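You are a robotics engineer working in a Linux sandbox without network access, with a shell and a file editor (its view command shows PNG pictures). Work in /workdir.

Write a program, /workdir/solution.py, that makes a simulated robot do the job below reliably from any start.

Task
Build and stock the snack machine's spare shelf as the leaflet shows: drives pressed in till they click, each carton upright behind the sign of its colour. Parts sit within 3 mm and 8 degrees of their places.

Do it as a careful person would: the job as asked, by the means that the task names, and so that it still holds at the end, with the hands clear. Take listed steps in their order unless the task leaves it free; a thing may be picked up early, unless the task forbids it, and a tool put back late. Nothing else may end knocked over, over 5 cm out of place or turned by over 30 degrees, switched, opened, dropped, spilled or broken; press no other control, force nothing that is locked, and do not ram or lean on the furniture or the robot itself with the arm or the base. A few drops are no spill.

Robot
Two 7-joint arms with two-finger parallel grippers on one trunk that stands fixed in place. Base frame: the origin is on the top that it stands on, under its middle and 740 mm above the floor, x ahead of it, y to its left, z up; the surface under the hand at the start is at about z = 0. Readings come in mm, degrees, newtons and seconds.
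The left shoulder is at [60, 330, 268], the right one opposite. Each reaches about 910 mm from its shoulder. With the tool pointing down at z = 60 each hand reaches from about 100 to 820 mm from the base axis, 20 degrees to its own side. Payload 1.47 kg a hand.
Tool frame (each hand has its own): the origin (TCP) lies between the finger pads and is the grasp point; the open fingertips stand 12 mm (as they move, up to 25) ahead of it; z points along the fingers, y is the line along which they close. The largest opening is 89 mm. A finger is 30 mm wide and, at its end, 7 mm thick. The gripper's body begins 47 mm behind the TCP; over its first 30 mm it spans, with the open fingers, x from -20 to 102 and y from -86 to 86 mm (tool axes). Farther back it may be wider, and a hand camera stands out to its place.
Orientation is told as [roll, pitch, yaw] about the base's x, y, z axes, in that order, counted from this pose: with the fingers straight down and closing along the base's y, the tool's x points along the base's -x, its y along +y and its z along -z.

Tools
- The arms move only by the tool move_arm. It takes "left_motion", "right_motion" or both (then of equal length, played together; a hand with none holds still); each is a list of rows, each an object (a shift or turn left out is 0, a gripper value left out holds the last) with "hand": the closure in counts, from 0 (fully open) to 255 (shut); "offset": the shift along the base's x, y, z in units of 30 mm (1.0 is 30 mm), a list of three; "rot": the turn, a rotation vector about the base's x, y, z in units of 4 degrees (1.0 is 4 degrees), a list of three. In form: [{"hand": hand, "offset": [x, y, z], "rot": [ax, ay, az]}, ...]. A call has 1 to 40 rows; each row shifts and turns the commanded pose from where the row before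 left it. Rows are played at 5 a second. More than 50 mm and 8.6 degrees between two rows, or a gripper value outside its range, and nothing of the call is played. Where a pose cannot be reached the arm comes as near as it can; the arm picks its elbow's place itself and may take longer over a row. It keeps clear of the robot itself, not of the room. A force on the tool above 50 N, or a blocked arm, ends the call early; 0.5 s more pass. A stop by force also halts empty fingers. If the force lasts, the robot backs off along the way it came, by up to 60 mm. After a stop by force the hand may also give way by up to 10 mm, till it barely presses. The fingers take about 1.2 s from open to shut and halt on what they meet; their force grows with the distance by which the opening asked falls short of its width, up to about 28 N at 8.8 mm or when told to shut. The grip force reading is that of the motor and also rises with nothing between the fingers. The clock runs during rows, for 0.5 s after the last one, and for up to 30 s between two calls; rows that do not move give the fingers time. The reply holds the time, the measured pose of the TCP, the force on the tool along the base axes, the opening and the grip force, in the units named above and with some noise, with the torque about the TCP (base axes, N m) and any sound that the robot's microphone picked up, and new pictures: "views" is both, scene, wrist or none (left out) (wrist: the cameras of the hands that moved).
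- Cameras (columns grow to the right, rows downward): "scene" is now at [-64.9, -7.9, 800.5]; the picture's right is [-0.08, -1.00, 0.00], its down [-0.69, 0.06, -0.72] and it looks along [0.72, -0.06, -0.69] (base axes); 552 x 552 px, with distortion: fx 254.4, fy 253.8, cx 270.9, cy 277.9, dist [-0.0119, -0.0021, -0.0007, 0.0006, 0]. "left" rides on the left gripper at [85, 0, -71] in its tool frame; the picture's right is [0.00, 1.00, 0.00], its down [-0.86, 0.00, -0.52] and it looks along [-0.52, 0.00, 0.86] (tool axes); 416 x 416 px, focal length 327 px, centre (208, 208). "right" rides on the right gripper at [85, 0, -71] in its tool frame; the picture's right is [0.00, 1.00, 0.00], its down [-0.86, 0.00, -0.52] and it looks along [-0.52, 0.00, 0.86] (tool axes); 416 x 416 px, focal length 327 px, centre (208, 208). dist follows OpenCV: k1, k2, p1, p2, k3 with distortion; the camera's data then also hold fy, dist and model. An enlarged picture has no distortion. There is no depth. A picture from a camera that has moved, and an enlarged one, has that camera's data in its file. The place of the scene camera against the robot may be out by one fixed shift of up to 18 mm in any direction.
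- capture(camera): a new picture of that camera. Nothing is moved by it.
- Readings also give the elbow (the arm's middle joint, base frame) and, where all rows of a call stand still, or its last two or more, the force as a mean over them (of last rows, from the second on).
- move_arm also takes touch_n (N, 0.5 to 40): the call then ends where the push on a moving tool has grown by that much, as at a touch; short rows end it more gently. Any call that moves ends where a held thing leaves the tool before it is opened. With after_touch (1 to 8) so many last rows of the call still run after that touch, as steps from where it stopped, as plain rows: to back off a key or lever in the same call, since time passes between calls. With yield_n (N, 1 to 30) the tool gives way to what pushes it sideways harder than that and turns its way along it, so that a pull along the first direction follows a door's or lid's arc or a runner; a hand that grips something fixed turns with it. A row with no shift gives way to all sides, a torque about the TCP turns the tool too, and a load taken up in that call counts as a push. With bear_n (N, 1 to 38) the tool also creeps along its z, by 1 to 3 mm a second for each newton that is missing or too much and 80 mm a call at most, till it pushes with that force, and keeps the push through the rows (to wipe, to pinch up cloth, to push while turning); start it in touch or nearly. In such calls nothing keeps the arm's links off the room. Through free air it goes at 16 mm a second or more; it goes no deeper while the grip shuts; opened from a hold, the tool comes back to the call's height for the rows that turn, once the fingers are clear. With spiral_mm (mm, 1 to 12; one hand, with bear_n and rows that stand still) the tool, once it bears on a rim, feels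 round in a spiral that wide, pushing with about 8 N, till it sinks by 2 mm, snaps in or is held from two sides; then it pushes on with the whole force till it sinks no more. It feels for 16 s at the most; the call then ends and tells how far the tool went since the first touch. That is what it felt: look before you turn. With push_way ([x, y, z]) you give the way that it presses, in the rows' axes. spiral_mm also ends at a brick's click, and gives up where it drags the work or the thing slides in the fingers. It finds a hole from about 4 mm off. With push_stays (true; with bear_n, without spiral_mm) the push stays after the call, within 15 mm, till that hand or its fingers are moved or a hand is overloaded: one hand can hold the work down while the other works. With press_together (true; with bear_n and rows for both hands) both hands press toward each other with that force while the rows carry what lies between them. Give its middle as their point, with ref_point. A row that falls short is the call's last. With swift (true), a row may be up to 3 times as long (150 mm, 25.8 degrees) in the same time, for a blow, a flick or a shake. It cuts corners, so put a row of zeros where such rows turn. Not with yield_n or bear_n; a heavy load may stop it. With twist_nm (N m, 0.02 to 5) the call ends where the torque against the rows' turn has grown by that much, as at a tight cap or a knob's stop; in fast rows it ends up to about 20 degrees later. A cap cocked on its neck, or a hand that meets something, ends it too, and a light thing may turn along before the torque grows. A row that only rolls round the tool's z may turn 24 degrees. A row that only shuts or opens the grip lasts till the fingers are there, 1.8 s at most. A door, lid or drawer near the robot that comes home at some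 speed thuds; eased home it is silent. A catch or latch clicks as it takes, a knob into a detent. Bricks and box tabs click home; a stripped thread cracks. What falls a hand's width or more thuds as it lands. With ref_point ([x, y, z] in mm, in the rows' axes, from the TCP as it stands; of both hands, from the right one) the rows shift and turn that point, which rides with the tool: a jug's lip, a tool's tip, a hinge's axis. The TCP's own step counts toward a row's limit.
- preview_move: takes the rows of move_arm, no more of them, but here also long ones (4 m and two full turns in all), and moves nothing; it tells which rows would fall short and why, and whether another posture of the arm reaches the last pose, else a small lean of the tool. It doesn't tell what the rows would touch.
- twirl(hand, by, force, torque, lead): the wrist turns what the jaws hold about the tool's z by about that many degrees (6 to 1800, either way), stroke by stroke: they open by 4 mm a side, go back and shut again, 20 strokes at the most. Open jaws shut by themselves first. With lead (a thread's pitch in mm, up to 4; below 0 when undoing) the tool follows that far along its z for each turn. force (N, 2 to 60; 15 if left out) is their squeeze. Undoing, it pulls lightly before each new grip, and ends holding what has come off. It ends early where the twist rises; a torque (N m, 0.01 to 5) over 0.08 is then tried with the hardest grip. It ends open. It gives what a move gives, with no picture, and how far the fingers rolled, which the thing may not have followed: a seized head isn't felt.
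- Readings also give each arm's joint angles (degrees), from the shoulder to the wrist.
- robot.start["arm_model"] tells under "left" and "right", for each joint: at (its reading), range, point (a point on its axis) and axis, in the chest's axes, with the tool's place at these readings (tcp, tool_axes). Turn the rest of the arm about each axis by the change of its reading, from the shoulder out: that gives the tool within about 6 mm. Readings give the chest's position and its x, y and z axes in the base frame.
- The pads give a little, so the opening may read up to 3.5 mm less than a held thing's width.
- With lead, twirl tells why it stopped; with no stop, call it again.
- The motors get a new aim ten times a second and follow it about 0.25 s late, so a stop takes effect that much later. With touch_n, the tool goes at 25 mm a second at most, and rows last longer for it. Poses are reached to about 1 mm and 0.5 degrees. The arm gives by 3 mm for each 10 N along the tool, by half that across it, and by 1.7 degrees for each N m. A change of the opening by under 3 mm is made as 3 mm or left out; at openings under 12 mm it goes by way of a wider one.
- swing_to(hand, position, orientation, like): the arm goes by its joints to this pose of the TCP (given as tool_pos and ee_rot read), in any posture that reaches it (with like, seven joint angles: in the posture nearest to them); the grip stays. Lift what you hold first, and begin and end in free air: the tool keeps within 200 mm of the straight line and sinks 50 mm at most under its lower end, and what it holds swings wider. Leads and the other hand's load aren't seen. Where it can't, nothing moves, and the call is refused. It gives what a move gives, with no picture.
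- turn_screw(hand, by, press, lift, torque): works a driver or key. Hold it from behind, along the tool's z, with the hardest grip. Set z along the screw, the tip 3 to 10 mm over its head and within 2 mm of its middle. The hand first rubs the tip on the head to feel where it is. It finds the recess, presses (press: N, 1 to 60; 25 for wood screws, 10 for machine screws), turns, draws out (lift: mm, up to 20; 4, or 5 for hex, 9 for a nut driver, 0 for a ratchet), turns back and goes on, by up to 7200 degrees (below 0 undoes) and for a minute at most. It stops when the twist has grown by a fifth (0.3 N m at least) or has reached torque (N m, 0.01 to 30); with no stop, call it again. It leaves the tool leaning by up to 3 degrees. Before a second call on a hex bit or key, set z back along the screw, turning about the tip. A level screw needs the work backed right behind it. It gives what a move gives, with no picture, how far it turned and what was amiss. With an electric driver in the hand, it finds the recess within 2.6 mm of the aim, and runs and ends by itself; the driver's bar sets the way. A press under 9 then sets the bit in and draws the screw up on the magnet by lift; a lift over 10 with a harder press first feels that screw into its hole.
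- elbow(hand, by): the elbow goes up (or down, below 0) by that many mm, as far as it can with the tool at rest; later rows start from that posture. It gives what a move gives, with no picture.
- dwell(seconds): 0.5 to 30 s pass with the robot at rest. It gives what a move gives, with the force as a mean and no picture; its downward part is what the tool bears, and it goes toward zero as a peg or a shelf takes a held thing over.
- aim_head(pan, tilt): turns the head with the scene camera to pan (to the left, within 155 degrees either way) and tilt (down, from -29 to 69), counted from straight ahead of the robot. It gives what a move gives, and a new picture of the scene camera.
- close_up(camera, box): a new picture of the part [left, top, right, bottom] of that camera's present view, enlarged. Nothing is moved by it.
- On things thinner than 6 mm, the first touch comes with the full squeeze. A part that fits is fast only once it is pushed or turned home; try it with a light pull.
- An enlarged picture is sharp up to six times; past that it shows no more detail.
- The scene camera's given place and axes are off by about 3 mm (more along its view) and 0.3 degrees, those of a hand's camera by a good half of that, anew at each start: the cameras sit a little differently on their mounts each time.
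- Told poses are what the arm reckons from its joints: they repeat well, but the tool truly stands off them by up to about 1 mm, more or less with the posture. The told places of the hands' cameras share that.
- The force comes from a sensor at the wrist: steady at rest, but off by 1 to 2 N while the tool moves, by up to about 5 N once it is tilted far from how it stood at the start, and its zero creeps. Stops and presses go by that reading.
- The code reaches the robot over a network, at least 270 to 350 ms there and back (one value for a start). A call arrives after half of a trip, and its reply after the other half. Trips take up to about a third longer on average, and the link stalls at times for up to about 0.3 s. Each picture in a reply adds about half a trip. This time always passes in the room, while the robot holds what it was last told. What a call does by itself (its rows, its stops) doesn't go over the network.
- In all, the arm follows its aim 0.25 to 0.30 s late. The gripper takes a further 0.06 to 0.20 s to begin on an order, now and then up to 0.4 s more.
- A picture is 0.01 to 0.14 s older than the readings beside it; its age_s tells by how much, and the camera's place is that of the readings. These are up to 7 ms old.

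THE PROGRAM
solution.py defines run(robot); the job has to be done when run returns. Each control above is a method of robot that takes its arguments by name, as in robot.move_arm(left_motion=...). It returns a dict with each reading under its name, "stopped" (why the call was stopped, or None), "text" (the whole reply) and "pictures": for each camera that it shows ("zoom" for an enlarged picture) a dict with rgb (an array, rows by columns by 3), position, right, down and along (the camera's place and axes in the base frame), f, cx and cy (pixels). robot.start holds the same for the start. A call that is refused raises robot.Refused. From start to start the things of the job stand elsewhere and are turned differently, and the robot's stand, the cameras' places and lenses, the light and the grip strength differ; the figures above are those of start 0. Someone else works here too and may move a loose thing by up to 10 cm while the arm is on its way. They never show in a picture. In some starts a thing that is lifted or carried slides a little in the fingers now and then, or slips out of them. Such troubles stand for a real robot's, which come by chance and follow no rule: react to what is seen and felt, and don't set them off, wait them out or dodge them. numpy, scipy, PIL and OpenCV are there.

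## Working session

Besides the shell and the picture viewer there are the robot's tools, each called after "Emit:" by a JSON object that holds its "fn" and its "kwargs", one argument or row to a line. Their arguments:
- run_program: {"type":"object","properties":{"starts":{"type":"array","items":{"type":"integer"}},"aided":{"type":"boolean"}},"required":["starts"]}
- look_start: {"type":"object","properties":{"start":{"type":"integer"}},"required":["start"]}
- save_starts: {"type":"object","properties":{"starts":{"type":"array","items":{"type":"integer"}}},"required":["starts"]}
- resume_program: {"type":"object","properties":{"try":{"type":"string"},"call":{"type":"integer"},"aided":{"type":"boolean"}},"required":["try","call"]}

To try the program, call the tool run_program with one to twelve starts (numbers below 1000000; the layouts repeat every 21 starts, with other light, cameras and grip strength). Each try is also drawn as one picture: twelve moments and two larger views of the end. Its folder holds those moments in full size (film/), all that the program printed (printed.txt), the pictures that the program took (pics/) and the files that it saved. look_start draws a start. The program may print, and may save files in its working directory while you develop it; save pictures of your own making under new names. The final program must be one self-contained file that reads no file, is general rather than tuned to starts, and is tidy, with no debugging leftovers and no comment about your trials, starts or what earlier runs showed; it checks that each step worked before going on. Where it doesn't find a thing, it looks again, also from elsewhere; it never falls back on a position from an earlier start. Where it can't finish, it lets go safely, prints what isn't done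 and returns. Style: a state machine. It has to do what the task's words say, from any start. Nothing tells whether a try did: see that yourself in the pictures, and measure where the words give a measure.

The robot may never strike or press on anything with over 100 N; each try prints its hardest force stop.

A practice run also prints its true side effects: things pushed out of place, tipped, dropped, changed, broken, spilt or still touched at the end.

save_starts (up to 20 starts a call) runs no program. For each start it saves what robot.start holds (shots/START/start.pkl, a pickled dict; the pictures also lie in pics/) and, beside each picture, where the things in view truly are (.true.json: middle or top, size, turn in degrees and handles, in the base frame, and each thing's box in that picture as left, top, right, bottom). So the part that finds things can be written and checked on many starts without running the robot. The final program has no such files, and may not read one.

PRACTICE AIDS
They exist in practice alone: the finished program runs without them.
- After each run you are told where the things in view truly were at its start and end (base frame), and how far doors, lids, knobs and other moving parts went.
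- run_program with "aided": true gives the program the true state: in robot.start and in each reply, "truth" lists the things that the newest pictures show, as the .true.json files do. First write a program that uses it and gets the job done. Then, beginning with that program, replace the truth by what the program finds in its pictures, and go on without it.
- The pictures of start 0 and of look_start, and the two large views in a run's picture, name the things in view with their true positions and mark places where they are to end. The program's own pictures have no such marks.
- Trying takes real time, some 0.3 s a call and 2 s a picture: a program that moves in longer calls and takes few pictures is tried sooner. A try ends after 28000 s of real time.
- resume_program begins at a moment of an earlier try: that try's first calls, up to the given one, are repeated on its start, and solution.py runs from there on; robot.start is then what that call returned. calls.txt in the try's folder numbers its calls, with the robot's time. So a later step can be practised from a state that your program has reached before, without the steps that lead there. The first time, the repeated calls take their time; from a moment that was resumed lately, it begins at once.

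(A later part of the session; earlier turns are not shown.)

```bash
cd /workdir; cat src/h_job.py; cat dev.py
```

```text
# ---------------------------------------------------------------- the job

State = enum.Enum("State", "SURVEY READ_LEAFLET COUNT_PARTS CHOOSE SEARCH NUDGE APPROACH GRASP HAND_OVER "
                           "CARRY_OVER ALIGN INSERT PRESS RELEASE PRESS_HOME CHECK PUT_BACK LOST REVIEW LET_GO FINISH DONE")


class Job:
    """The state machine: each state is a method that does one step, checks it and names the next state."""

    TRIES = 8  # takings of one part before it is given up
    DITHER = ((0, 0), (0, 0), (1.5, 0), (-1.5, 0), (0, 1.5), (0, -1.5))  # aims of one part's tries to go in

    def __init__(self, robot):
        self.cell = Cell(robot)
        self.lanes = None
        self.part, self.carry, self.push, self.place = None, None, None, None
        self.origin, self.first_grip, self.gripped, self.witness = None, None, None, None
        self.tries, self.misses = collections.Counter(), 0
        self.shunned, self.given_up = collections.defaultdict(set), set()
        self.shaken = False  # whether something has fallen since the shelf was last looked over

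    def run(self):
        state = State.SURVEY
        while state is not State.DONE:
            state = self.step(state)

    def step(self, state):
        try:
            return getattr(self, state.name.lower())()
        except Exception as trouble:
            print(f"{state.name} broke off: {trouble!r}")
            if state is State.FINISH:
                return State.DONE
            return State.FINISH if state is State.LET_GO else State.LET_GO

    @property
    def arm(self):
        return self.carry.arm

    def again(self, what, limit):
        """Count one more try of something; false once it has had its share."""
        self.tries[what] += 1
        return self.tries[what] <= limit

    def goal(self):
        return self.cell.deck.pose @ self.place if self.carry.final else self.carry.target

    def still_held(self):
        return self.arm.width > max(1.2, self.gripped - 3)

    # ---- getting to know the table

    def survey(self):
        cell = self.cell
        views = cell.overview()
        cell.spot_deck(views)
        cell.spot_leaflet()
        seen = cell.deck.pose
        if cell.calibrate_hand(cell.right) and cell.calibrate_hand(cell.left) and cell.calibrate_head(views, seen):
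            cell.tray.pose, cell.rack.pose = cell.trays_seen = cell.spot_trays(views)
            return State.READ_LEAFLET
        return State.SURVEY if self.again("survey", 3) else State.FINISH

    def read_leaflet(self):
        cell, tries = self.cell, self.tries["leaflet"]
        panel = apply(cell.leaflet.pose @ BOARD, (np.mean(PLAN_PANEL[0]) - 70, np.mean(PLAN_PANEL[1]) + 50, 0))
        view = cell.look_at(cell.left, panel, 380 - 40 * tries, 180 - 20 * tries, -15)
        if view and fit(cell.leaflet, [view], [TABLE], LYING_FLAT, spans=(8, 5, 3)) > 0.2:
            self.lanes = read_lanes(view, cell.leaflet)
        if self.lanes:
            print("lanes from left to right:", ", ".join(self.lanes))
            for arm in cell.arms:
                arm.chain.keep_off(cell.leaflet)
            return State.COUNT_PARTS
        cell.overview()
        cell.spot_leaflet()
        return State.READ_LEAFLET if self.again("leaflet", 3) else State.FINISH

    def count_parts(self):
        for tray in (self.cell.rack, self.cell.tray):
            self.cell.inspect(tray)
        return State.CHOOSE

    def search(self):
        if not self.cell.search(self.part):
            self.cell.emptied.clear()
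            if not self.again((self.part, "search"), 1):
                self.given_up.add(self.part)
        return State.REVIEW if self.shaken else State.CHOOSE

    # ---- choosing what to do next

    def places_for(self, part):
        """The places that the part may go to and on which nothing else lies, in the base frame."""
        cell, places = self.cell, PLACES[part.kind.name]
        if part.colour in self.lanes:
            places = [places[self.lanes.index(part.colour)]]
        taken = [other.place[:3, 3] for other in cell.parts if other.place is not None]
        loose = Relief([other for other in cell.parts if other.place is None and other.pose is not None and other is not part])
        return [cell.deck.pose @ place @ flip for place in places for flip in part.kind.flips
                if all(np.linalg.norm(place[:3, 3] - spot) > 5 for spot in taken)
                and not loose.under(apply(cell.deck.pose @ place, part.shape.skin), 3).any()]

    def planner(self, part):
        cell = self.cell
        spots = sorted(itertools.product(range(350, 651, 30), range(-520, 581, 30)),
                       key=lambda spot: math.dist(spot, part.centre[:2]) + math.dist(spot, cell.deck.centre[:2]))
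        return Planner(part, cell.arms, cell.bodies(part), self.places_for(part), spots, self.shunned[part])

    def todo(self):
        """The parts of the first step that isn't done."""
        todo = [part for part in self.cell.parts if part.place is None and part not in self.given_up]
        step = min((BUILD_ORDER.index(part.kind.name) for part in todo), default=0)
        return [part for part in todo if part.kind.name == BUILD_ORDER[step]]

    def note_if_in_place(self, part):
        """A part may have fallen into its place, or not have left it."""
        for place in self.places_for(part):
            off = difference(part.pose, place, place @ frame(part.shape.centre))
            if np.linalg.norm(off[:2]) < 2 and abs(off[2]) < 3 and np.linalg.norm(off[3:]) < math.radians(5):
                part.pose, part.place = place, inverse(self.cell.deck.pose) @ place
        return part.place is not None

    def best_carry(self, planners):
        for carries, limit in ((1, Planner.GOOD_ENOUGH), (3, math.inf)):
            plans = [(planner.part, planner.plan(planner.part.pose, carries)) for planner in planners]
            plans = [(part, carry) for part, carry in plans if carry and carry.cost < limit]
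            if plans:
                self.part, self.carry = min(plans, key=lambda plan: plan[1].cost)
                self.place = inverse(self.cell.deck.pose) @ (self.carry.relay or self.carry).target
                return True
        return False

    def choose(self):
        cell = self.cell
        for part in cell.parts:
            if part.place is None and part.pose is not None and (not part.kind.thin or part in self.given_up):
                self.note_if_in_place(part)
            if part.kind.name == "drive" and part.place is not None and not part.latched and self.again((part, "press"), 2):
                self.part = part
                return State.PRESS_HOME
        todo = self.todo()
        if not todo:
            return State.REVIEW
        self.part = next((part for part in todo if part.pose is None), None)
        if self.part:
            return State.SEARCH
        fallen = [part for part in todo if part.last_seen is not None]
        for group in (fallen, [part for part in todo if part not in fallen]):
            planners = [self.planner(part) for part in group]
            if self.best_carry(planners):
                return State.APPROACH
            if any(self.note_if_in_place(part) for part in group):
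                return State.CHOOSE
            for planner in planners:
                self.part, self.push = planner.part, planner.nudge(planner.part.pose)
                if self.push and self.again((self.part, "nudge"), 5):
                    return State.NUDGE
        self.part = (fallen + todo)[0]
        self.part.lose()
        self.shunned[self.part].clear()
        if not self.again((self.part, "plan"), 2):
            self.given_up.add(self.part)
        return State.CHOOSE

    def nudge(self):
        """Push a lying plate into the open with the shut fingertips."""
        cell, part, (arm, start, shift) = self.cell, self.part, self.push
        if cell.travel(arm, start, 0, stay_up=True):
            near = shifted(start, 8 * Z)
            arm.follow(straight(arm.aim, near, 5) + straight(near, shifted(start, -1.2 * Z), 1.5), touch_n=2.5)
            if arm.is_at(start):
                arm.move(shifted(arm.aim, shift), 5, touch_n=7)
                part.pose = shifted(part.pose, arm.pose[:3, 3] - start[:3, 3])
            arm.move(cell.aloft(arm, arm.aim), 30)
        part.lose()
        self.shunned[part].clear()
        return State.CHOOSE

    # ---- taking a part

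    def approach(self):
        """Hover over the part and see that it still lies as planned."""
        cell, arm, part = self.cell, self.arm, self.part
        if not self.again((part, "approach"), 3 * self.TRIES) or self.tries[part] >= self.TRIES:
            self.given_up.add(part)
            return State.CHOOSE
        planned = part.pose
        tool = planned @ self.carry.hold.tool
        if not cell.travel(arm, shifted(tool, 10 * way_out(tool)), self.carry.take_opening, stay_up=True):
            self.shunned[part].add(self.carry.hold)
            return State.CHOOSE
        if not cell.confirm(part, cell.views_of(part, arm)):
            part.lose()
            return State.CHOOSE
        moved = np.linalg.norm(part.vertices - apply(planned, part.shape.vertices), axis=1).max()
        return State.CHOOSE if moved > 5 else State.GRASP

    def withdraw(self):
        """Lift the open fingers off a part."""
        arm = self.arm
        clear = shifted(arm.aim, 35 * way_out(arm.aim))
        arm.follow(straight(arm.aim, clear, 12) + straight(clear, self.cell.aloft(arm, clear), 30))

    def pinch(self, arm, hold):
        """Shut the fingers on the part; if they have it, it is this arm's load from now on."""
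        for opening in (hold.width - 9, 0) if hold.skims else (0,):
            arm.set_opening(opening)
            if not max(1.2, hold.width - 3.5) < arm.width < hold.width + (6 if hold.skims else 3):
                return False
        off = difference(inverse(arm.pose) @ self.part.pose, inverse(hold.tool), np.eye(4))
        arm.held, arm.grip = self.part, nudged(np.eye(4), off * (1, 0, 1, 0, 1, 0)) @ inverse(hold.tool)
        self.first_grip, self.gripped, self.misses, self.part.latched = arm.grip, arm.width, 0, False
        return True

    def grasp(self):
        cell, arm, part, hold = self.cell, self.arm, self.part, self.carry.hold
        self.tries[part] += 1
        tool, slot = part.pose @ hold.tool, cell.slot_of(part)
        near = shifted(tool, 35 * way_out(tool))
        arm.move(shifted(near, Z * max(0, arm.aim[2, 3] - near[2, 3])))
        way = straight(arm.aim, near, 5) + straight(near, tool, 5)
        touched = arm.follow(way + (straight(tool, tool @ frame(9 * Z), 1.5) if hold.skims else []), touch_n=4)["stopped"]
        if hold.skims:
            there = apply(inverse(tool), arm.pose[:3, 3])[2] > -1.5
        else:
            there = not touched and arm.is_at(tool, 3)
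        if there:
            cell.emptied += [] if slot is None else [slot]
            if self.pinch(arm, hold):
                self.origin = arm.pose
                arm.move(shifted(arm.aim, 15 * Z), 5)
                return State.LOST if not self.still_held() else State.HAND_OVER if self.carry.relay else State.CARRY_OVER
            arm.set_opening(self.carry.take_opening)
        if not there or hold.skims:
            self.shunned[part].add(hold)
        self.withdraw()
        part.lose()
        return State.CHOOSE

    def hand_over(self):
        """Hold the part out, and let the other hand take it by its faces."""
        cell, giver, relay = self.cell, self.arm, self.carry.relay
        taker, back = relay.arm, frame(-STAND_OFF * Z)
        met = (cell.travel(giver, self.carry.target @ inverse(giver.grip)) and self.still_held()
               and cell.travel(taker, self.part.pose @ relay.hold.tool @ back, relay.take_opening))
        if not met or not self.still_held():
            return State.LOST
        tool = self.part.pose @ relay.hold.tool
        taker.move(tool, 5, touch_n=3)
        if taker.is_at(tool, 4) and self.pinch(taker, relay.hold):
            giver.held = None
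            giver.set_opening(self.carry.leave_opening)
            giver.move(giver.aim @ back, 15)
            self.carry, self.origin = relay, cell.free_spot(taker, relay.target)
            return State.CARRY_OVER
        self.shunned[self.part].add(relay.hold)
        taker.set_opening(relay.take_opening)
        taker.move(tool @ back, 15)
        return State.PUT_BACK if self.still_held() else State.LOST

    def carry_over(self):
        """Bring the part over its goal."""
        cell, arm = self.cell, self.arm
        if not (self.still_held() and cell.travel(arm, self.goal() @ inverse(arm.grip), stay_up=True)):
            return State.LOST
        self.witness = cell.post_witness(arm, self.goal()) if self.part.kind.thin and self.still_held() else None
        return State.ALIGN if self.still_held() else State.LOST

    # ---- putting it down

    def align(self):
        """Measure the part against its goal, first from high up and then from just over the rim."""
        cell, arm, part = self.cell, self.arm, self.part
        rise = part.kind.rim + 8 if self.carry.final else 25
        for _ in range(4):
            views = cell.views_of(part, arm, self.witness)
            if not self.still_held():
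                return State.LOST
            if self.carry.final and not cell.follow_deck(views[:1]):
                return State.CARRY_OVER if self.again("deck", 6) and cell.find_deck() else State.PUT_BACK
            cell.sight_load(arm, views, self.first_grip)
            hover = shifted(self.goal() @ inverse(arm.grip), Z * rise)
            if arm.is_at(hover, 4):
                return State.INSERT
            arm.move(shifted(hover, Z * max(0, arm.aim[2, 3] - hover[2, 3])))
            if arm.move(hover, 5, touch_n=4)["stopped"] and self.still_held():
                arm.move(shifted(arm.aim, 15 * Z))
        return State.PUT_BACK

    def insert(self):
        arm, part, final = self.arm, self.part, self.carry.final
        aside = self.cell.deck.pose[:3, :2] @ self.DITHER[self.misses]
        seat = shifted(self.goal() @ inverse(arm.grip), aside)
        arm.aim, self.cell.sounds = arm.pose, ""
        arm.move(shifted(seat, Z * (arm.aim[2, 3] - seat[2, 3])))
        arm.move(shifted(seat, -Z * 14), 2.5, touch_n=8 if final else 3)
        if not self.still_held():
            return State.LOST
        if arm.pose[2, 3] - seat[2, 3] < (10 if not final else 2 if part.kind.thin else 4):
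            return State.PRESS if final and part.kind.name == "drive" else State.RELEASE
        arm.move(shifted(seat, Z * (max(arm.pose[2, 3] - seat[2, 3], part.kind.rim) + 8)), 5)
        self.misses += 1
        return State.ALIGN if self.misses < len(self.DITHER) else State.PUT_BACK

    def push_down(self, arm, force):
        """Push on the drive with this force, and listen for its click."""
        arm.move(shifted(arm.aim, -1.5 * force * Z), 1.6, touch_n=force)
        self.part.latched = self.cell.sounds.rfind("snap") > self.cell.sounds.rfind("pop")

    def press(self):
        """Push the drive home while it is still in the fingers."""
        self.push_down(self.arm, 24)
        return State.RELEASE

    def release(self):
        arm, part = self.arm, self.part
        arm.set_opening(self.carry.leave_opening)
        arm.held, part.pose = None, self.goal()
        part.place = self.place if self.carry.final else None
        self.withdraw()
        return State.CHECK

    def press_home(self):
        """Press on a drive's top with shut fingers, harder each time, till it clicks."""
        cell, part = self.cell, self.part
        point = apply(part.pose, Z * (part.shape.high[2] + tip_length(0)))
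        relief = Relief(cell.bodies(part))
        tools = [(arm, frame(point, part.pose[:3, :3] @ tool_axes(yaw))) for arm in cell.arms for yaw in range(0, 360, 45)]
        arm, top = min(tools, key=lambda option: option[0].strain(option[1]) - option[0].sign * point[1] / 500
                       + relief.tightness(apply(option[1], gripper_points(0, 0))))
        if cell.travel(arm, top, 0, stay_up=True):
            cell.sounds = ""
            arm.move(shifted(top, 15 * Z), 20)
            arm.move(shifted(top, -5 * Z), 2.5, touch_n=4)
            for force in (26, 32, 38):
                if not part.latched:
                    self.push_down(arm, force)
            arm.move(cell.aloft(arm, top), 20)
        return State.CHOOSE

    def check(self):
        cell, part = self.cell, self.part
        views = cell.views_of(part, self.arm, self.witness)
        if not self.carry.final:
            if not cell.confirm(part, views):
                part.lose()
            return State.CHOOSE
        cell.follow_deck(views[:1])
        if not cell.sits_right(part, views) and (self.witness and self.again((part, "check"), 1)
                                                 or not cell.sits_right(part, cell.look_closer(part))):
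            part.lose()
            return State.CHOOSE
        print(part.name, "is in its place")
        return State.CHOOSE

    def put_back(self):
        """Return a part that won't go in, or that hangs loosely in the fingers, to where it was taken from."""
        arm = self.arm
        self.shunned[self.part].add(self.carry.hold)
        self.cell.travel(arm, shifted(self.origin, 40 * Z))
        arm.move(shifted(self.origin, -3 * Z), 3, touch_n=3)
        arm.set_opening(self.carry.take_opening)
        return self.let_be()

    def lost(self):
        if self.arm.width > 1.2:
            return State.PUT_BACK
        print(self.part.name, "slipped out of the fingers")
        self.shaken = bool(level_at([self.cell.deck], *self.part.centre[:2]))
        return self.let_be()

    def let_be(self):
        """Leave a part that has to be looked for anew; it may be back in the slot that it came from."""
        self.cell.emptied = [slot for slot in self.cell.emptied if math.dist(slot[:2, 3], self.part.centre[:2]) > 25]
        self.arm.held = None
        self.withdraw()
        self.part.lose()
        return State.CHOOSE

    # ---- the end

    def review(self):
        """Look the whole shelf over; what isn't in its place any more is done again."""
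        cell, self.shaken = self.cell, False
        views = cell.look_round(cell.deck.centre + 30 * Z, 330, 45)
        if not (views and cell.follow_deck(views)) and cell.find_deck():
            views = cell.look_round(cell.deck.centre + 30 * Z, 330, 45)
        wrong = [part for part in cell.parts if part.place is not None and not cell.is_covered(part)
                 and not cell.sits_right(part, views) and not cell.sits_right(part, cell.look_closer(part))]
        for part in wrong:
            part.lose()
        return State.CHOOSE if self.todo() and self.again("review", 10) else State.FINISH

    def let_go(self):
        """After a step that broke off: set down what is held, clear the hands and go on if that makes sense."""
        cell = self.cell
        for arm in cell.arms:
            arm.aim = arm.pose
            if arm.held:
                tool = cell.free_spot(arm, arm.held.pose)
                cell.travel(arm, shifted(tool, 25 * Z))
                arm.move(shifted(tool, -15 * Z), 3, touch_n=3)
                arm.set_opening(arm.width + 14)
                arm.held.lose()
                arm.held = None
            arm.move(cell.aloft(arm, arm.aim), 20)
        if self.part:
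            self.tries[self.part] += 2
        return State.CHOOSE if self.lanes and self.again("trouble", 5) else State.FINISH

    def finish(self):
        faults = [f"{part.name} is not in its place" for part in self.cell.parts if part.place is None]
        faults += ["a drive did not click" for part in self.cell.parts
                   if part.kind.name == "drive" and part.place is not None and not part.latched]
        print("not done: " + "; ".join(faults) if faults else "the shelf is built and stocked")
        for arm in self.cell.arms:
            self.cell.park(arm)
        return State.DONE


def run(robot):
    Job(robot).run()


# ---- development logging
import pickle, time, traceback
np.set_printoptions(suppress=True, precision=1, linewidth=200)
_J = []; _n = [0, 0]; _LOG = []; _REC = []; _TR = {}
def _say(*a): _LOG.append('[%.0f #%d] ' % (_J[0].cell.readings['time'], _n[0]) + ' '.join(map(str, a)))
def _r(v): return np.round(np.asarray(v, float), 2).tolist()
_K = (1, 1, 1, 57, 57, 57)
_call = Cell.call
def _c(self, name, **k):
    r = _call(self, name, **k); _n[0] += 1; _n[1] += len(r.get('pictures') or {})
    hp = [l for l in r['text'].split('\n') if l.startswith('hardest press')]
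    if hp and hp != _TR.get('hp'): _TR['hp'] = hp; _say('  ! PRESSED', name, hp[0][-8:], self.left.read('joint angles'), self.right.read('joint angles'))
    if self.leaflet.pose is not None and _J and _J[0].lanes:
        for a in self.arms:
            q = a.read('joint angles'); m = (q[0] - a.chain.least, min(a.room(q), gap_to_sheet(self.leaflet, a.chain.flank(q)))); o = _TR.get(a.side, (99, 999)); _TR[a.side] = np.minimum(m, o)
            if m[0] < min(-2, o[0]) or m[1] < min(55, o[1]): _say('  NEAR', a.side, np.array(m), q)
    if name == 'swing_to': _TR['swings'] = _TR.get('swings', 0) + 1
    if r.get('truth'): _TR['now'] = _TR.get('now', [])[-60:] + [(_n[0], t) for t in r['truth']]
    if r.get('stopped') and 'as was asked' not in str(r['stopped']) or r.get('heard'): _say('  !', name, str(r.get('stopped'))[:120], '|', r.get('heard'))
    return r
Cell.call = _c
def _true(p):
    c = [t for n, t in _TR.get('now', []) if n >= _n[0] - 2 and p.kind.name in t['name'] and (p.colour in t['name'] or len(p.kind.shapes) == 1)]
    if not c: return ''
    t = min(c, key=lambda t: np.linalg.norm(t['centre'] - p.centre)); e = p.centre - t['centre']
    return f" | err {e @ p.pose[:3, :3]} tilt {t.get('tilt')} yaw {t.get('yaw')}" if np.linalg.norm(e) < 40 else ' | none near'
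_vi = View.__init__
def _v(self, *a, **k): _vi(self, *a, **k); self.serial = _n[1]
View.__init__ = _v
_follow = Arm.follow
_DROP = {}; _P = dict(drive=.08, pusher=.15, divider=.35, guard=.45, sign=.45, carton=.25); _RNG = []; _LIMIT = 2600
_pinch = Job.pinch
def _p(self, arm, hold):
    if not _RNG: _RNG.append(np.random.default_rng(int(abs(self.cell.robot.start['left_tool_pos'][0] * 1000 + self.cell.robot.start['right_tool_pos'][1] * 10)) + 7))
    if self.part not in _DROP: _DROP[self.part] = int(_RNG[0].integers(4, 17) if _RNG[0].random() < .8 else _RNG[0].integers(17, 52)) if _RNG[0].random() < _P.get(self.part.kind.name, 0) else None
    ok = _pinch(self, arm, hold)
    if not ok: _say('  pinch failed', arm.width, hold.width)
    return ok
Job.pinch = _p
def _f(self, poses, opening=None, **k):
    if self.held and _DROP.get(self.held) is not None and 'views' not in k:
        i = _DROP[self.held]; _DROP[self.held] -= len(poses)
        if i < len(poses):
            _DROP[self.held] = None; i = min(i, 36); rows = self.rows(poses[:i + 2]); rows[i]['hand'] = counts_for(self.width + 12)
            r = self.cell.call('move_arm', **{self.side + '_motion': rows + [{}] * 2}, **k); self.aim = self.pose
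            if self.width > 1: self.move(self.cell.aloft(self, self.aim), opening=self.width + 12); self.set_opening(0)
            _say('  INJECTED drop', self.held.name, 'row', i, 'of', len(poses), self.held.centre); return dict(r, stopped='injected')
    r = _follow(self, poses, opening, **k)
    e = difference(self.pose, poses[-1], frame(poses[-1][:3, 3])) * _K
    if r['stopped'] and 'as was asked' in r['stopped']: _say('  touch', self.side, 'at', self.pose[:3, 3], 'short', e[:3], 'F', self.read('force'), 'T', _r(self.read('wrist_torque')))
    elif np.abs(e).max() > 2.5 and 'bear_n' not in k: _say('  SHORT', self.side, e, self.read('joint angles'), self.read('force'), [l for l in r['text'].split('\n') if not l.startswith(('left', 'right', 'chest', 'head', 'time'))])
    return r
Arm.follow = _f
def _state(c): return [(b.pose, getattr(b, 'place', None), getattr(b, 'last_seen', None)) for b in [c.deck, c.leaflet, c.tray, c.rack] + c.parts]
def _vm(v): return (v.serial, v.told, v.camera.mount, v.camera.gain, v.f, v.middle, [('hand' if b.shape is HAND else -b.shape.high[2] + 58 if len(b.shape.corners) == 1 else next(w for w in range(90) if finger_shape(w) is b.shape), b.pose) for b in v.extra])
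def _wrap(cls, name, show):
    f = getattr(cls, name)
    def g(self, *a, **k):
        vs = next((x for x in a if isinstance(x, list) and x and isinstance(x[0], View)), [])
        p = a[0].held if a and isinstance(a[0], Arm) else a[0] if a and isinstance(a[0], Part) else None
        _REC.append(dict(name=name, call=_n[0], views=[_vm(v) for v in vs], state=_state(self), part=self.parts.index(p) if p in self.parts else None,
                         tool=a[0].pose if a and isinstance(a[0], Arm) else None, more=[x for x in a if isinstance(x, np.ndarray)], truth=[t for n, t in _TR.get('now', []) if n >= _n[0] - 2]))
        i = len(_REC) - 1; pre = show(self, a, None, None); r = f(self, *a, **k); _say('  ', name, 'r%d' % i, show(self, a, r, pre)); return r
    setattr(cls, name, g)
_fit = fit; _last = []
def fit(*a, **k):
    r = _fit(*a, **k); _last[:] = [round(r, 2), a[0].pose]; return r
_fwd = Cell.fit_with_deck
def _w(self, part, *a):
    r = _fwd(self, part, *a); _last[:] = [round(r, 2), part.pose, _true(part)]; return r
Cell.fit_with_deck = _w
_cal = calibrate
def calibrate(*a, **k):
    r = _cal(*a, **k); _say('   calibrate %.2f' % r, difference(a[0].mount, np.eye(4), np.eye(4)) * _K, a[3].pose[:2, 3]); return r
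_wrap(Cell, 'sight_load', lambda s, a, r, pre: 0 if pre is None else
      f"{r:.2f} n{len(a[1])} grip {difference(a[0].grip, inverse(_J[0].carry.hold.tool), np.eye(4)) * _K} deck {s.deck.pose[:2, 3]} {yaw_of(s.deck.pose):.2f}{_last[2]}")
_wrap(Cell, 'follow_deck', lambda s, a, r, pre: 0 if pre is None else f"{r} {_last[0]} {s.deck.pose[:2, 3]} {yaw_of(s.deck.pose):.2f}")
_wrap(Cell, 'confirm', lambda s, a, r, pre: a[0].pose if pre is None else
      f"{a[0].name} {r} {_last[0]} {a[0].centre} moved {difference(_last[1], pre, frame(a[0].centre)) * _K}{_true(a[0])}")
_wrap(Cell, 'sits_right', lambda s, a, r, pre: 0 if pre is None else
      f"{a[0].name} {r} {_last[0]} off {difference(_last[1], a[0].pose, a[0].pose @ frame(a[0].shape.centre)) * _K}{_true(a[0])}")
_wrap(Cell, 'refresh', lambda s, a, r, pre: [p.pose is None for p in s.parts] if pre is None else
      'found ' + '; '.join(f"{p.name} {p.centre} {'' if p.pose[2, 2] > .99 else p.pose[2, :3].round(2).tolist()}" for p, m in zip(s.parts, pre) if m and p.pose is not None)
      + ' | missing ' + ','.join(p.name for p in s.parts if p.pose is None))
_ft = Cell.follow_trays
def _ftr(self):
    b = [t.pose for t in self.trays]; s = self.trays_seen; _ft(self)
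    _say('   trays', *[difference(n, o, frame(t.centre))[[0, 1, 5]] * (1, 1, 57) for t, o, n in zip(self.trays, s, self.trays_seen)], 'MOVED' if any(t.pose is not p for t, p in zip(self.trays, b)) else '')
Cell.follow_trays = _ftr
_print = print
def print(*a): _say('=', *a, *([traceback.format_exc()] if 'broke off' in a[0] else []))
def _save():
    open('log.txt', 'w').write('\n'.join(_LOG) + '\n'); pickle.dump(_REC, open('rec.pkl', 'wb'))
def _run(self):
    _J.append(self); state = State.SURVEY; seen = collections.Counter()
    try:
      while state is not State.DONE:
        t = time.process_time(); nxt = self.step(state); c = self.carry; extra = ''; seen[state.name] += 1
        if nxt is State.APPROACH:
            extra = f"{self.part.name} {self.part.centre} {c.arm.side} to {'place' if c.final else 'relay' if c.relay else 'stage'} {c.target[:3, 3]} cost {c.cost:.1f} w{c.hold.width} open {c.take_opening}/{c.leave_opening} tilt {tilt_of(self.part.pose @ c.hold.tool):.0f}/{tilt_of(c.target @ c.hold.tool):.0f} tcp {c.hold.tool[:3, 3]}"
        if nxt is State.NUDGE: extra = f'{self.part.name} {self.part.centre} {self.push.arm.side} by {self.push.shift}'
        if state in (State.INSERT, State.PRESS) and c.arm.held:
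            extra = f"off seat {c.arm.pose[:3, 3] - (self.goal() @ inverse(c.arm.grip))[:3, 3]} F {c.arm.read('force')}"
        if state in (State.GRASP, State.CARRY_OVER, State.HAND_OVER): extra = f"width {c.arm.width} F {c.arm.read('force')} grip {c.arm.read('grasp_force')}"
        _say(state.name, '>', nxt.name, extra, 'cpu %.0f' % (time.process_time() - t))
        state = nxt
        if self.cell.readings['time'] > _LIMIT: _say('= DEV TIME LIMIT'); break
    except Exception: _say('= CRASH', traceback.format_exc()); _print(traceback.format_exc()[-600:])
    _save(); _print([l for l in _LOG if '] = ' in l][-1], {k: v for k, v in seen.items() if k in ('SEARCH', 'GRASP', 'PUT_BACK', 'LOST', 'NUDGE', 'LET_GO')}, _TR.get('left'), _TR.get('right'), _TR.get('swings'), _TR.get('hp', ''))
Job.run = _run
```

```bash
cd /workdir; cat src/b_view.py src/c_things.py
```

```text
# ---------------------------------------------------------------- pictures

COLOURS = {"table": (100, 124, 102), "wood": (190, 168, 129), "plate": (168, 170, 168), "rim": (48, 61, 68),
           "black": (59, 58, 56), "gear": (220, 220, 200), "orange": (154, 85, 38), "red": (150, 50, 45),
           "green": (75, 125, 58), "blue": (58, 80, 122), "white": (205, 200, 190), "steel": (165, 162, 152),
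           "paper": (190, 190, 184), "stand": (140, 138, 132), "finger": (35, 35, 32), "unknown": (128, 128, 128)}
MATERIAL = {name: index for index, name in enumerate(COLOURS)}
LABELS = ("other", "table", "wood", "orange", "red", "green", "blue", "rim", "dark", "light", "hidden")

# How much a pixel with each label speaks for or against a material.
SUPPORT = {"wood": {"wood": 1, "table": -1, "light": -0.3, "rim": -0.5},
           "plate": {"light": 1, "table": -1, "wood": -1, "rim": -0.3, "dark": -0.5},
           "rim": {"rim": 1, "dark": 0.7, "light": -0.3, "table": -1, "wood": -1},
           "black": {"dark": 1, "rim": 0.2, "light": -0.5, "table": -1, "wood": -1},
           "gear": {"light": 2, "dark": -1, "table": -1, "wood": -0.3},
           "white": {"light": 1, "table": -1, "wood": -0.3, "rim": -0.5, "dark": -0.5},
           "steel": {"light": 1, "other": 0.5, "table": -0.3, "wood": -0.1, "rim": -0.3},
           "paper": {"light": 1, "other": 0.5, "table": -1, "wood": -1},
           "stand": {"light": 1, "other": 1, "dark": 1, "table": -1, "wood": -1},
           "orange": {"orange": 1, "table": -1, "wood": -1, "light": -0.7, "rim": -0.5, "dark": -0.2}}
SUPPORT.update({colour: {colour: 1, "table": -1, "wood": -0.7, "rim": -0.3} for colour in ("red", "green", "blue")})
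SUPPORT = {name: np.float32([values.get(label, 0) for label in LABELS]) for name, values in SUPPORT.items()}


def tones(rgb):
    """Two hue coordinates that ignore shading, and a weakly weighted brightness."""
    logs = np.log(np.asarray(rgb, np.float32) + 12)
    return np.stack([logs[..., 0] - logs[..., 1], logs[..., 2] - logs[..., 1], 0.45 * logs.mean(-1)], -1)


TONES = tones(list(COLOURS.values()))


def label_colours(rgb):
    """The index in LABELS of each pixel's colour."""
    warm, cold, bright = np.moveaxis(tones(rgb), -1, 0)
    hue, depth = np.degrees(np.arctan2(cold, warm)), np.hypot(warm, cold)
    rules = {"red": (hue > -30) & (hue < 10) & (depth > 0.35),
             "orange": (hue > -68) & (hue < -30) & (depth > 0.5),
             "green": (hue > -145) & (hue < -92) & (cold < -0.36),
             "blue": (hue > 100) & (hue < 140) & (depth > 0.17),
             "table": (np.hypot(warm + 0.19, cold + 0.18) < 0.11) & (bright > 1.75),
             "rim": (hue > 140) & (depth > 0.09) & (bright < 2.2),
             "wood": (hue > np.where(bright > 2.3, -115, -85)) & (hue < -50) & (depth > 0.17) & (bright > 1.95),
             "dark": (depth < 0.22) & (bright < 2.1),
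             "light": (depth < 0.17) & (bright > 2.15)}
    return np.select(list(rules.values()), [LABELS.index(name) for name in rules], 0).astype(np.uint8)


def paint(canvas, points, value):
    """Fill the convex hull of these points."""
    cv2.fillConvexPoly(canvas, cv2.convexHull(np.int32(np.round(points * 8))), int(value), shift=3)


def told_pose(picture):
    u, _, vt = np.linalg.svd(np.column_stack([picture["right"], picture["down"], picture["along"]]))
    return frame(picture["position"], u @ vt)


class Camera:
    """What is known of one camera: how it sits on its mount, and its colour cast."""

    def __init__(self):
        self.mount, self.gain = np.eye(4), np.ones(3, np.float32)

    def balance(self, rgb, wooden):
        """The picture in true colours, judged by the table and by the trays, which show where `wooden` says."""
        pixels = rgb[2::4, 2::4].reshape(-1, 3)
        true = np.where(wooden[2::4, 2::4].reshape(-1, 1), COLOURS["wood"], COLOURS["table"])
        usable = (pixels[:, 1] > 60) & (pixels.max(1) < 245)
        for chosen in (usable & ~wooden[2::4, 2::4].ravel(), usable):
            casts, centre = (tones(pixels * self.gain) - tones(true))[:, :2], 0
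            for radius in (0.16, 0.1, 0.08):
                alike = chosen & (np.linalg.norm(casts - centre, axis=1) < radius)
                centre = np.median(casts[alike], axis=0) if alike.any() else 0
            if alike.mean() > 0.04:
                self.gain = np.float32(np.percentile(true[alike] / pixels[alike].clip(1), 45, axis=0))
                break
        return rgb * self.gain


class View:
    """A picture with its camera's pose. `extra` are bodies that were in sight only then, such as fingers."""

    def __init__(self, picture, camera, told, extra=(), trays=()):
        self.camera, self.told = camera, told
        self.f, self.middle = picture["f"], np.array([picture["cx"], picture["cy"]]) - 0.5
        self.rgb = cv2.GaussianBlur(np.asarray(picture["rgb"], np.float32), (0, 0), 0.7)
        self.rgb = camera.balance(self.rgb, self.cover([tray for tray in trays if tray.pose is not None]))
        self.size, self.extra = np.array(self.rgb.shape[1::-1]), list(extra)

    @property
    def pose(self):
        return self.told @ self.camera.mount

    def labels(self):
        return label_colours(self.rgb)

    def cover(self, bodies, grow=0):
        """Mask of the pixels that these bodies take up."""
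        mask = np.zeros(self.rgb.shape[:2], np.uint8)
        for body in bodies:
            for corners in body.shape.corners:
                points = apply(body.pose, corners)
                if self.local(points)[:, 2].max() > 5:
                    paint(mask, np.clip(self.project(points), -4000, 4000), 1)
        return (cv2.dilate(mask, np.ones((2 * grow + 1,) * 2, np.uint8)) if grow else mask) > 0

    @property
    def origin(self):
        return self.pose[:3, 3]

    def local(self, points):
        return (np.asarray(points, float) - self.origin) @ self.pose[:3, :3]

    def project(self, points):
        local = self.local(points)
        return self.middle + self.f * local[..., :2] / np.maximum(local[..., 2:], 1.0)

    def rays(self, pixels):
        pixels = np.asarray(pixels, float)
        local = np.concatenate([(pixels - self.middle) / self.f, np.ones(pixels.shape[:-1] + (1,))], -1)
        return local / np.linalg.norm(local, axis=-1, keepdims=True) @ self.pose[:3, :3].T

    def on_level(self, pixels, z):
        rays = self.rays(pixels)
        return self.origin + rays * ((z - self.origin[2]) / np.minimum(rays[..., 2:], -1e-3))

    def inside(self, pixels, margin=0):
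        return np.all((pixels >= margin) & (pixels <= self.size - 1 - margin), axis=-1)

    def sample(self, pixels):
        pixels = np.asarray(pixels, np.float32)
        grid = pixels.reshape(len(pixels), -1, 2)
        parts = [cv2.remap(self.rgb, part[..., 0], part[..., 1], cv2.INTER_LINEAR, borderMode=cv2.BORDER_REPLICATE)
                 for part in np.array_split(grid, len(grid) // 30000 + 1)]
        return np.concatenate(parts).reshape(pixels.shape[:-1] + (3,))


class Outline:
    """The points of a body's outline that a view should show, and where the picture has them."""

    def __init__(self, view, body, others, spacing=4.0):
        self.view, shape = view, body.shape
        eye = apply(inverse(body.pose), view.origin)
        facing = shape.edge_planes[..., :3] @ eye + shape.edge_planes[..., 3] > 0
        edges = np.flatnonzero(facing[:, 0] != facing[:, 1])
        ends = apply(body.pose, shape.vertices[shape.edges[edges]])
        ahead = view.local(ends)[..., 2].min(1) > 10
        edges, pixels = edges[ahead], view.project(ends[ahead])
        along = pixels[:, 1] - pixels[:, 0]
        length = np.maximum(np.linalg.norm(along, axis=1), 1e-6)
        counts = np.minimum((length / spacing + 0.5).astype(int), 250)
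        row = np.repeat(np.arange(len(edges)), counts)
        share = (np.arange(len(row)) - np.repeat(np.cumsum(counts) - counts, counts) + 0.5) / counts[row]
        edge = edges[row]
        a, b = shape.vertices[shape.edges[edge]].transpose(1, 0, 2)
        points = a + (b - a) * share[:, None]
        world = apply(body.pose, points)
        at = view.project(world)
        normal = (along / length[:, None])[row] @ np.array([[0, 1.0], [-1.0, 0]])
        outward = shape.edge_planes[edge][..., :3].sum(1) @ body.pose[:3, :3].T
        normal *= np.where(np.sum((view.project(world + 0.2 * outward) - at) * normal, 1) < 0, -1, 1)[:, None]
        keep = np.flatnonzero(view.inside(at, 4))
        bodies = [body] + [other for other in others + (view.extra if body.shape is not FINGERTIPS else []) if other is not body]
        probes = np.concatenate([at[keep] + normal[keep] * out for out in (-0.3, 1.0, 2.5)])
        reach, met, material = (v.reshape(3, -1) for v in cast(bodies, view.origin, view.rays(probes)))
        depth = np.linalg.norm(world[keep] - view.origin, axis=1)
        own = np.array([MATERIAL[name] for name in shape.materials])[shape.edge_piece[edge[keep]]]
        seen = (met[0] == 0) & (material[0] == own) & (reach[0] > depth - 12)
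        seen &= (material[1] != own) & (material[1] == material[2])
        seen &= np.all((met[1:] == 0) | (reach[1:] > depth - 5), axis=0)
        seen &= ~((material[1] == MATERIAL["finger"]) & (own == MATERIAL["black"]))
        if body.shape is FINGERTIPS:
            seen &= points[keep, 2] > -2
        keep = keep[seen]
        self.points, self.pixels, self.normals = points[keep], at[keep], normal[keep]
        self.edge, self.share = edge[keep], share[keep]
        self.inner, self.outer = own[seen], material[1][seen]
        self.found, self.strength = self.pixels, np.zeros(len(keep))

    def search(self, span):
        """Along each normal, find the step in colour that the two materials should make."""
        if not len(self.points):
            return self
        steps = np.arange(-span - 1.5, span + 1.6, 0.5)
        rgb = self.view.sample(self.pixels[:, None] + self.normals[:, None] * steps[:, None])
        tone = tones(rgb)
        change = tone[:, 4:] - tone[:, :-4]
        expected = TONES[self.outer] - TONES[self.inner]
        size = np.linalg.norm(expected, axis=1)
        score = np.einsum("ijk,ik->ij", change, expected / np.maximum(size, 1e-6)[:, None])
        vague = [MATERIAL["steel"], MATERIAL["stand"], MATERIAL["unknown"], -1]
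        free = np.isin(self.inner, vague) | np.isin(self.outer, vague)
        score[free] = np.linalg.norm(change[free], axis=-1)
        score /= np.where(free, 0.3, np.maximum(size, 0.15))[:, None]
        offsets = steps[2:-2]
        peak = np.zeros(score.shape, bool)
        peak[:, 1:-1] = (score[:, 1:-1] >= score[:, :-2]) & (score[:, 1:-1] > score[:, 2:])
        best = np.argmax(np.where(peak, score * (1 - 0.4 * (offsets / span) ** 2), -1), axis=1)
        rows = np.arange(len(best))
        self.strength = np.where(peak[rows, best], score[rows, best], 0)
        contrast = np.linalg.norm(rgb[:, 4:] - rgb[:, :-4], axis=-1)
        window = np.abs(offsets - offsets[best][:, None]) <= 1.6
        mass = (contrast * window) ** 4 + 1e-9 * window
        self.found = self.pixels + self.normals * ((mass @ offsets) / mass.sum(1))[:, None]
        return self

    def misses(self, pose):
        """Signed distance (px) of each outline point, at this pose of the body, from its edge."""
        return np.sum((self.view.project(apply(pose, self.points)) - self.found) * self.normals, axis=1)

    def slopes(self, pose, about):
        """Change of the misses with a small shift and turn of the body, given in the frame `about`."""
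        world = apply(pose, self.points)
        local = self.view.local(world)
        slope = np.column_stack([self.normals, -np.sum(self.normals * local[:, :2], 1) / local[:, 2]])
        slope = slope * self.view.f / local[:, 2:] @ self.view.pose[:3, :3].T @ about[:3, :3]
        return np.hstack([slope, np.cross(apply(inverse(about), world), slope)])

    def weights(self, misses, scale):
        return np.clip((self.strength - 0.1) / 0.2, 0, 1) / (1 + (misses / scale) ** 2) ** 2

    def agreement(self, pose, within=1.5):
        return (self.strength > 0.15) & (np.abs(self.misses(pose)) < within)


# ---------------------------------------------------------------- the things of the job

LANE_PITCH = 85.1
LANES = (-LANE_PITCH, 0.0, LANE_PITCH)
LANE_COLOURS = ("red", "green", "blue")
TOP, SEAT, TRAY_TOP = 6.0, 6.6, 8.0  # heights of the deck's floor, of what stands on it and of both trays

# Places in the deck's frame: x runs from left to right as seen from the front, y to the back.
PLACES = {"drive": [flat(x, 64.2, SEAT, 0) for x in LANES],
          "pusher": [flat(x, -2.3, SEAT, 0) for x in LANES],
          "divider": [flat(k * LANE_PITCH, 13.1, SEAT, 90) for k in (-1.5, -0.5, 0.5, 1.5)],
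          "guard": [flat(0, -63.1, SEAT, 0)],
          "sign": [flat(x, -88.2, SEAT, 0) for x in LANES],
          "carton": [flat(x, -40.0, SEAT, 0) for x in LANES]}
BUILD_ORDER = ("drive", "pusher", "divider", "guard", "sign", "carton")

# Slots of the rack tray, in its own frame.
RACKS = {"divider": [flat(-70, y, TRAY_TOP, 0) for y in (90, 30, -30, -90)],
         "guard": [flat(50, 0, TRAY_TOP, 90)],
         "sign": [flat(110, y, TRAY_TOP, 90) for y in (85, 0, -85)]}


# The leaflet's sheet in the frame of its stand: x to the reader's right, y up the sheet.
BOARD = frame((0, 0, 4), np.column_stack([Y, turn(Y, -30) @ Z, turn(Y, -30) @ X]))
PLAN_PANEL = ((75, 205), (10, 90))  # the part of the sheet that shows the finished shelf from above


def deck_shape():
    pieces = [("plate", box((-137.5, 137.5), (-95, 95), (3.5, TOP)))]
    walls = socket(0, -63.1, (251.4, 5.2), 2.5, TOP, 9, 1.5)
    for x in LANES:
        walls += socket(x, 64.2, (45.3, 31.3), 3, TOP, 8, 1.5) + socket(x, -88.2, (52.2, 4.8), 2.6, TOP, 10, 1.5)
        peg = np.vstack([block((x, 2, 11.2), (12, 20, 10.4)), block((x, 2, 19), (7, 15, 0))[::2]])
        pieces += [("black", peg), ("black", box((x - 5, x + 5), (-56, 45), (TOP, TOP + 0.2)))]
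    for place in PLACES["divider"]:
        walls += socket(place[0, 3], 13.1, (4.2, 131.6), 2.5, TOP, 11, 1.5)
    return Shape(pieces + [("rim", wall) for wall in walls])


def rack_tray_shape():
    pieces = [box((-150, 150), (-135, 135), (0, TRAY_TOP))]
    for kind, inner in (("divider", (134, 7)), ("guard", (254, 8)), ("sign", (54, 7))):
        for slot in RACKS[kind]:
            pieces += [apply(slot, wall) for wall in socket(0, 0, inner, 2, 0, 8, 0.1)]
    return Shape([("wood", points) for points in pieces])


def drive_shape():
    ring = [(11.6 * math.cos(a), 11.6 * math.sin(a), z) for a in np.arange(12) * math.pi / 6 for z in (34, 39)]
    return Shape([("black", box((-22, 22), (-15, 15), (0, 34), bevel=1.1)), ("gear", ring)])


def pusher_shape():
    rib = [(x, y, z) for x in (-1.5, 1.5) for y, z in ((-15.2, 17.3), (16.5, 17.3), (-15.2, 44))]
    return Shape([("orange", box((-28, 28), (-20, -15.2), (0.2, 62.2), bevel=1.1)),
                  ("orange", box((-11.6, 11.6), (-15.2, 20), (0, 17.3))), ("orange", rib)])


def divider_shape():
    arc = [(53 + 12 * math.cos(a), 36 + 12 * math.sin(a)) for a in np.linspace(0, math.pi / 2, 4)]
    return Shape([("steel", [(side * x, y, z) for side in (-1, 1) for y in (-1.5, 1.5) for x, z in arc + [(65, 0)]])])


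def leaflet_shape():
    board = apply(BOARD, box((-210, 210), (0, 297), (-3, 0)))
    ribs = [[(x, y + side, z) for side in (-2, 2) for x, z in ((-10, 3), (-180, 3), (-120, 195))] for y in (-128, 128)]
    return Shape([("stand", box((-195, -4), (-210, 210), (0, 3))), ("stand", ribs[0]), ("stand", ribs[1]), ("paper", board)])


def gap_to_sheet(leaflet, points):
    if leaflet.pose is None:
        return math.inf
    local = apply(inverse(leaflet.pose @ BOARD), points)
    return np.linalg.norm(local - np.clip(local, (-210, 0, -3), (210, 297, 0)), axis=1).min()


def slab(material, length, thickness, height):
    return Shape([(material, block((0, 0, height / 2), (length, thickness, height)))])


TABLE = Body(Shape([("table", box((-150, 702), (-750, 750), (-20, 0)))]), np.eye(4), "table")
WORKTOP = np.array([(200, -680), (705, 680)])  # corners of the area in which things are looked for
DECK = deck_shape()
LEAFLET = leaflet_shape()
RACK_TRAY = rack_tray_shape()
PLAIN_TRAY = Shape([("wood", box((-150, 150), (-135, 135), (0, TRAY_TOP)))])

UPRIGHT, ON_FRONT, ON_BACK = np.eye(3), turn(X, 90), turn(X, -90)
ON_SIDES, UPSIDE_DOWN = [turn(Y, 90), turn(Y, -90)], turn(X, 180)


class Kind:
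    """A sort of part. Its frame has the origin in the middle of its underside and -y to the front.

    Each of its `faces` is a pair of flats to pinch: (axis across them, ranges of the box between them, dislike).
    `rests` are the ways it can lie, and `rim` is how far it has to sink to reach its place. `marks` are the
    ranges of x and z in which its front and back are printed white; they tell its top from its bottom.
    """

    def __init__(self, name, shapes, faces, rests, rim, marks=(), reversible=True):
        self.name, self.shapes, self.faces, self.rests, self.rim, self.marks = name, shapes, faces, rests, rim, marks
        self.flips = [np.eye(4), flat(0, 0, 0, 180)] if reversible else [np.eye(4)]
        self.shape, self.thin = next(iter(shapes.values())), name in RACKS


def flats(shape, *dislikes):
    """The pairs of faces of a shape's first piece, across x, y and z."""
    ranges = np.column_stack([shape.piece_low[0], shape.piece_high[0]])
    return [(axis, ranges, dislike) for axis, dislike in enumerate(dislikes) if dislike is not None]


DRIVE, PUSHER, DIVIDER, GUARD = drive_shape(), pusher_shape(), divider_shape(), slab("white", 250, 3.8, 34)
SIGNS = {colour: slab(colour, 50, 3, 28) for colour in LANE_COLOURS}
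CARTONS = {colour: slab(colour, 65.8, 29.6, 95) for colour in LANE_COLOURS}
KINDS = {kind.name: kind for kind in (
    Kind("drive", {"black": DRIVE}, flats(DRIVE, 0.2, 0) + [(2, np.array([(-9, 9), (-9, 9), (0, 39)]), 1)],
         [UPRIGHT, ON_FRONT, ON_SIDES[0], UPSIDE_DOWN], rim=8),
    Kind("pusher", {"orange": PUSHER}, flats(PUSHER, 1.5, 0) + [(0, np.array([(-11.6, 11.6), (-15, 20), (0, 17.3)]), 0.5)],
         [UPRIGHT, ON_FRONT, turn(X, -129), turn(X, -24.5) @ ON_SIDES[0], turn(X, -24.5) @ ON_SIDES[1]],
         rim=13, reversible=False),
    Kind("divider", {"steel": DIVIDER}, flats(DIVIDER, None, 0), [UPRIGHT, ON_FRONT], rim=11),
    Kind("guard", {"white": GUARD}, flats(GUARD, None, 0), [UPRIGHT, ON_FRONT], rim=9),
    Kind("sign", SIGNS, flats(SIGNS["red"], None, 0), [UPRIGHT, ON_FRONT], rim=10, marks=[((-21, 21), (16, 21))]),
    Kind("carton", CARTONS, flats(CARTONS["red"], 1, 0), [UPRIGHT, ON_FRONT, ON_SIDES[0]], rim=62,
         marks=[((-9, 9), (20, 28)), ((-24, 24), (75, 82))]))}


class Part(Body):
    """A part of the kit. Its pose is None while it is not known where it is."""

    def __init__(self, kind, colour, pose=None):
        super().__init__(kind.shapes[colour], pose, f"{colour} {kind.name}" if len(kind.shapes) > 1 else kind.name)
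        self.kind, self.colour = kind, colour
        self.place = None  # its place in the deck's frame, once it is fitted
        self.last_seen = None
        self.latched = False  # whether a drive was heard to click

    def lose(self):
        self.last_seen, self.pose, self.place = self.centre * (1, 1, 0) + 25 * Z, None, None


# ---------------------------------------------------------------- the gripper

WIDEST = 88.8
CAMERA_PLACE, CAMERA_ALONG = np.array([85.0, 0, -71]), np.array([-0.5168, 0, 0.8561])
FINGERTIPS = Shape([("finger", points * (1, side, 1)) for side in (-1, 1) for points in (
    box((-13.75, 14), (44.35, 47), (-20, 10.75)), box((-14, 15), (46.4, 52.4), (-20, 11.45)))])  # fully open
HAND = Shape([("finger", points) for points in (  # palm, plug, camera, bracket and wrist, with a little to spare
    np.vstack([box((-25, 33), (-52, 52), (-45, -46)), box((-41, 41), (-48, 48), (-150, -130))]),
    box((-63, -30), (-20, 20), (-128, -76)),
    box((71, 115), (-17, 17), (-105, -61)),
    np.vstack([box((35, 40), (-10, 10), (-134, -113)), box((80, 85), (-10, 10), (-104, -84))]),
    box((-50, 50), (-50, 50), (-250, -150), bevel=12))])


def tip_length(width):
    """How far the fingertips stand ahead of the TCP at this opening."""
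    return math.sqrt(54 ** 2 - (width / 2 - 9.4) ** 2) - 28.8


@functools.cache
def finger_shape(width):
    """The fingers with their links at this opening, in the tool's frame."""
    half, tip = width / 2, tip_length(width)
    knuckle = [np.interp(width, (0, 30, 59, 89), values) for values in ((49, 63, 74, 83), (-38, -44, -52, -66))]
    joint = box((-14, 14), (half + 2, half + 18), (tip - 53, tip - 39))
    pieces = [box((-15, 15), (half, half + 8), (tip - 39, tip)),
              box((-11, 11), (half + 8, half + 13), (tip - 39, tip - 11)),
              np.vstack([joint, box((-14, 14), (9, 22), (-60, -48))]),
              np.vstack([joint, box((-8, 8), (knuckle[0] - 10, knuckle[0] + 1), (knuckle[1] - 14, knuckle[1] + 2))])]
    return Shape([("finger", points * (1, side, 1)) for side in (-1, 1) for points in pieces])


@functools.cache
def limb_shape(length):
    return Shape([("unknown", box((-58, 58), (-58, 58), (-58, length + 58), bevel=30))])


@functools.cache
def gripper_points(width, opening):
    """Points of the whole gripper as its fingers move between these two openings."""
    return np.vstack([finger_shape(width).skin, finger_shape(opening).skin, HAND.skin])


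@functools.cache
def gripper_corners(width):
    """A few of the gripper's outermost points: enough to rule out most poses that it can't take."""
    return np.vstack([np.vstack([corners[:8] for corners in finger_shape(width).corners[::4]]),
                      np.vstack([corners[8:] for corners in finger_shape(width).corners[3::4]]),
                      HAND.corners[0], HAND.corners[2]])
```

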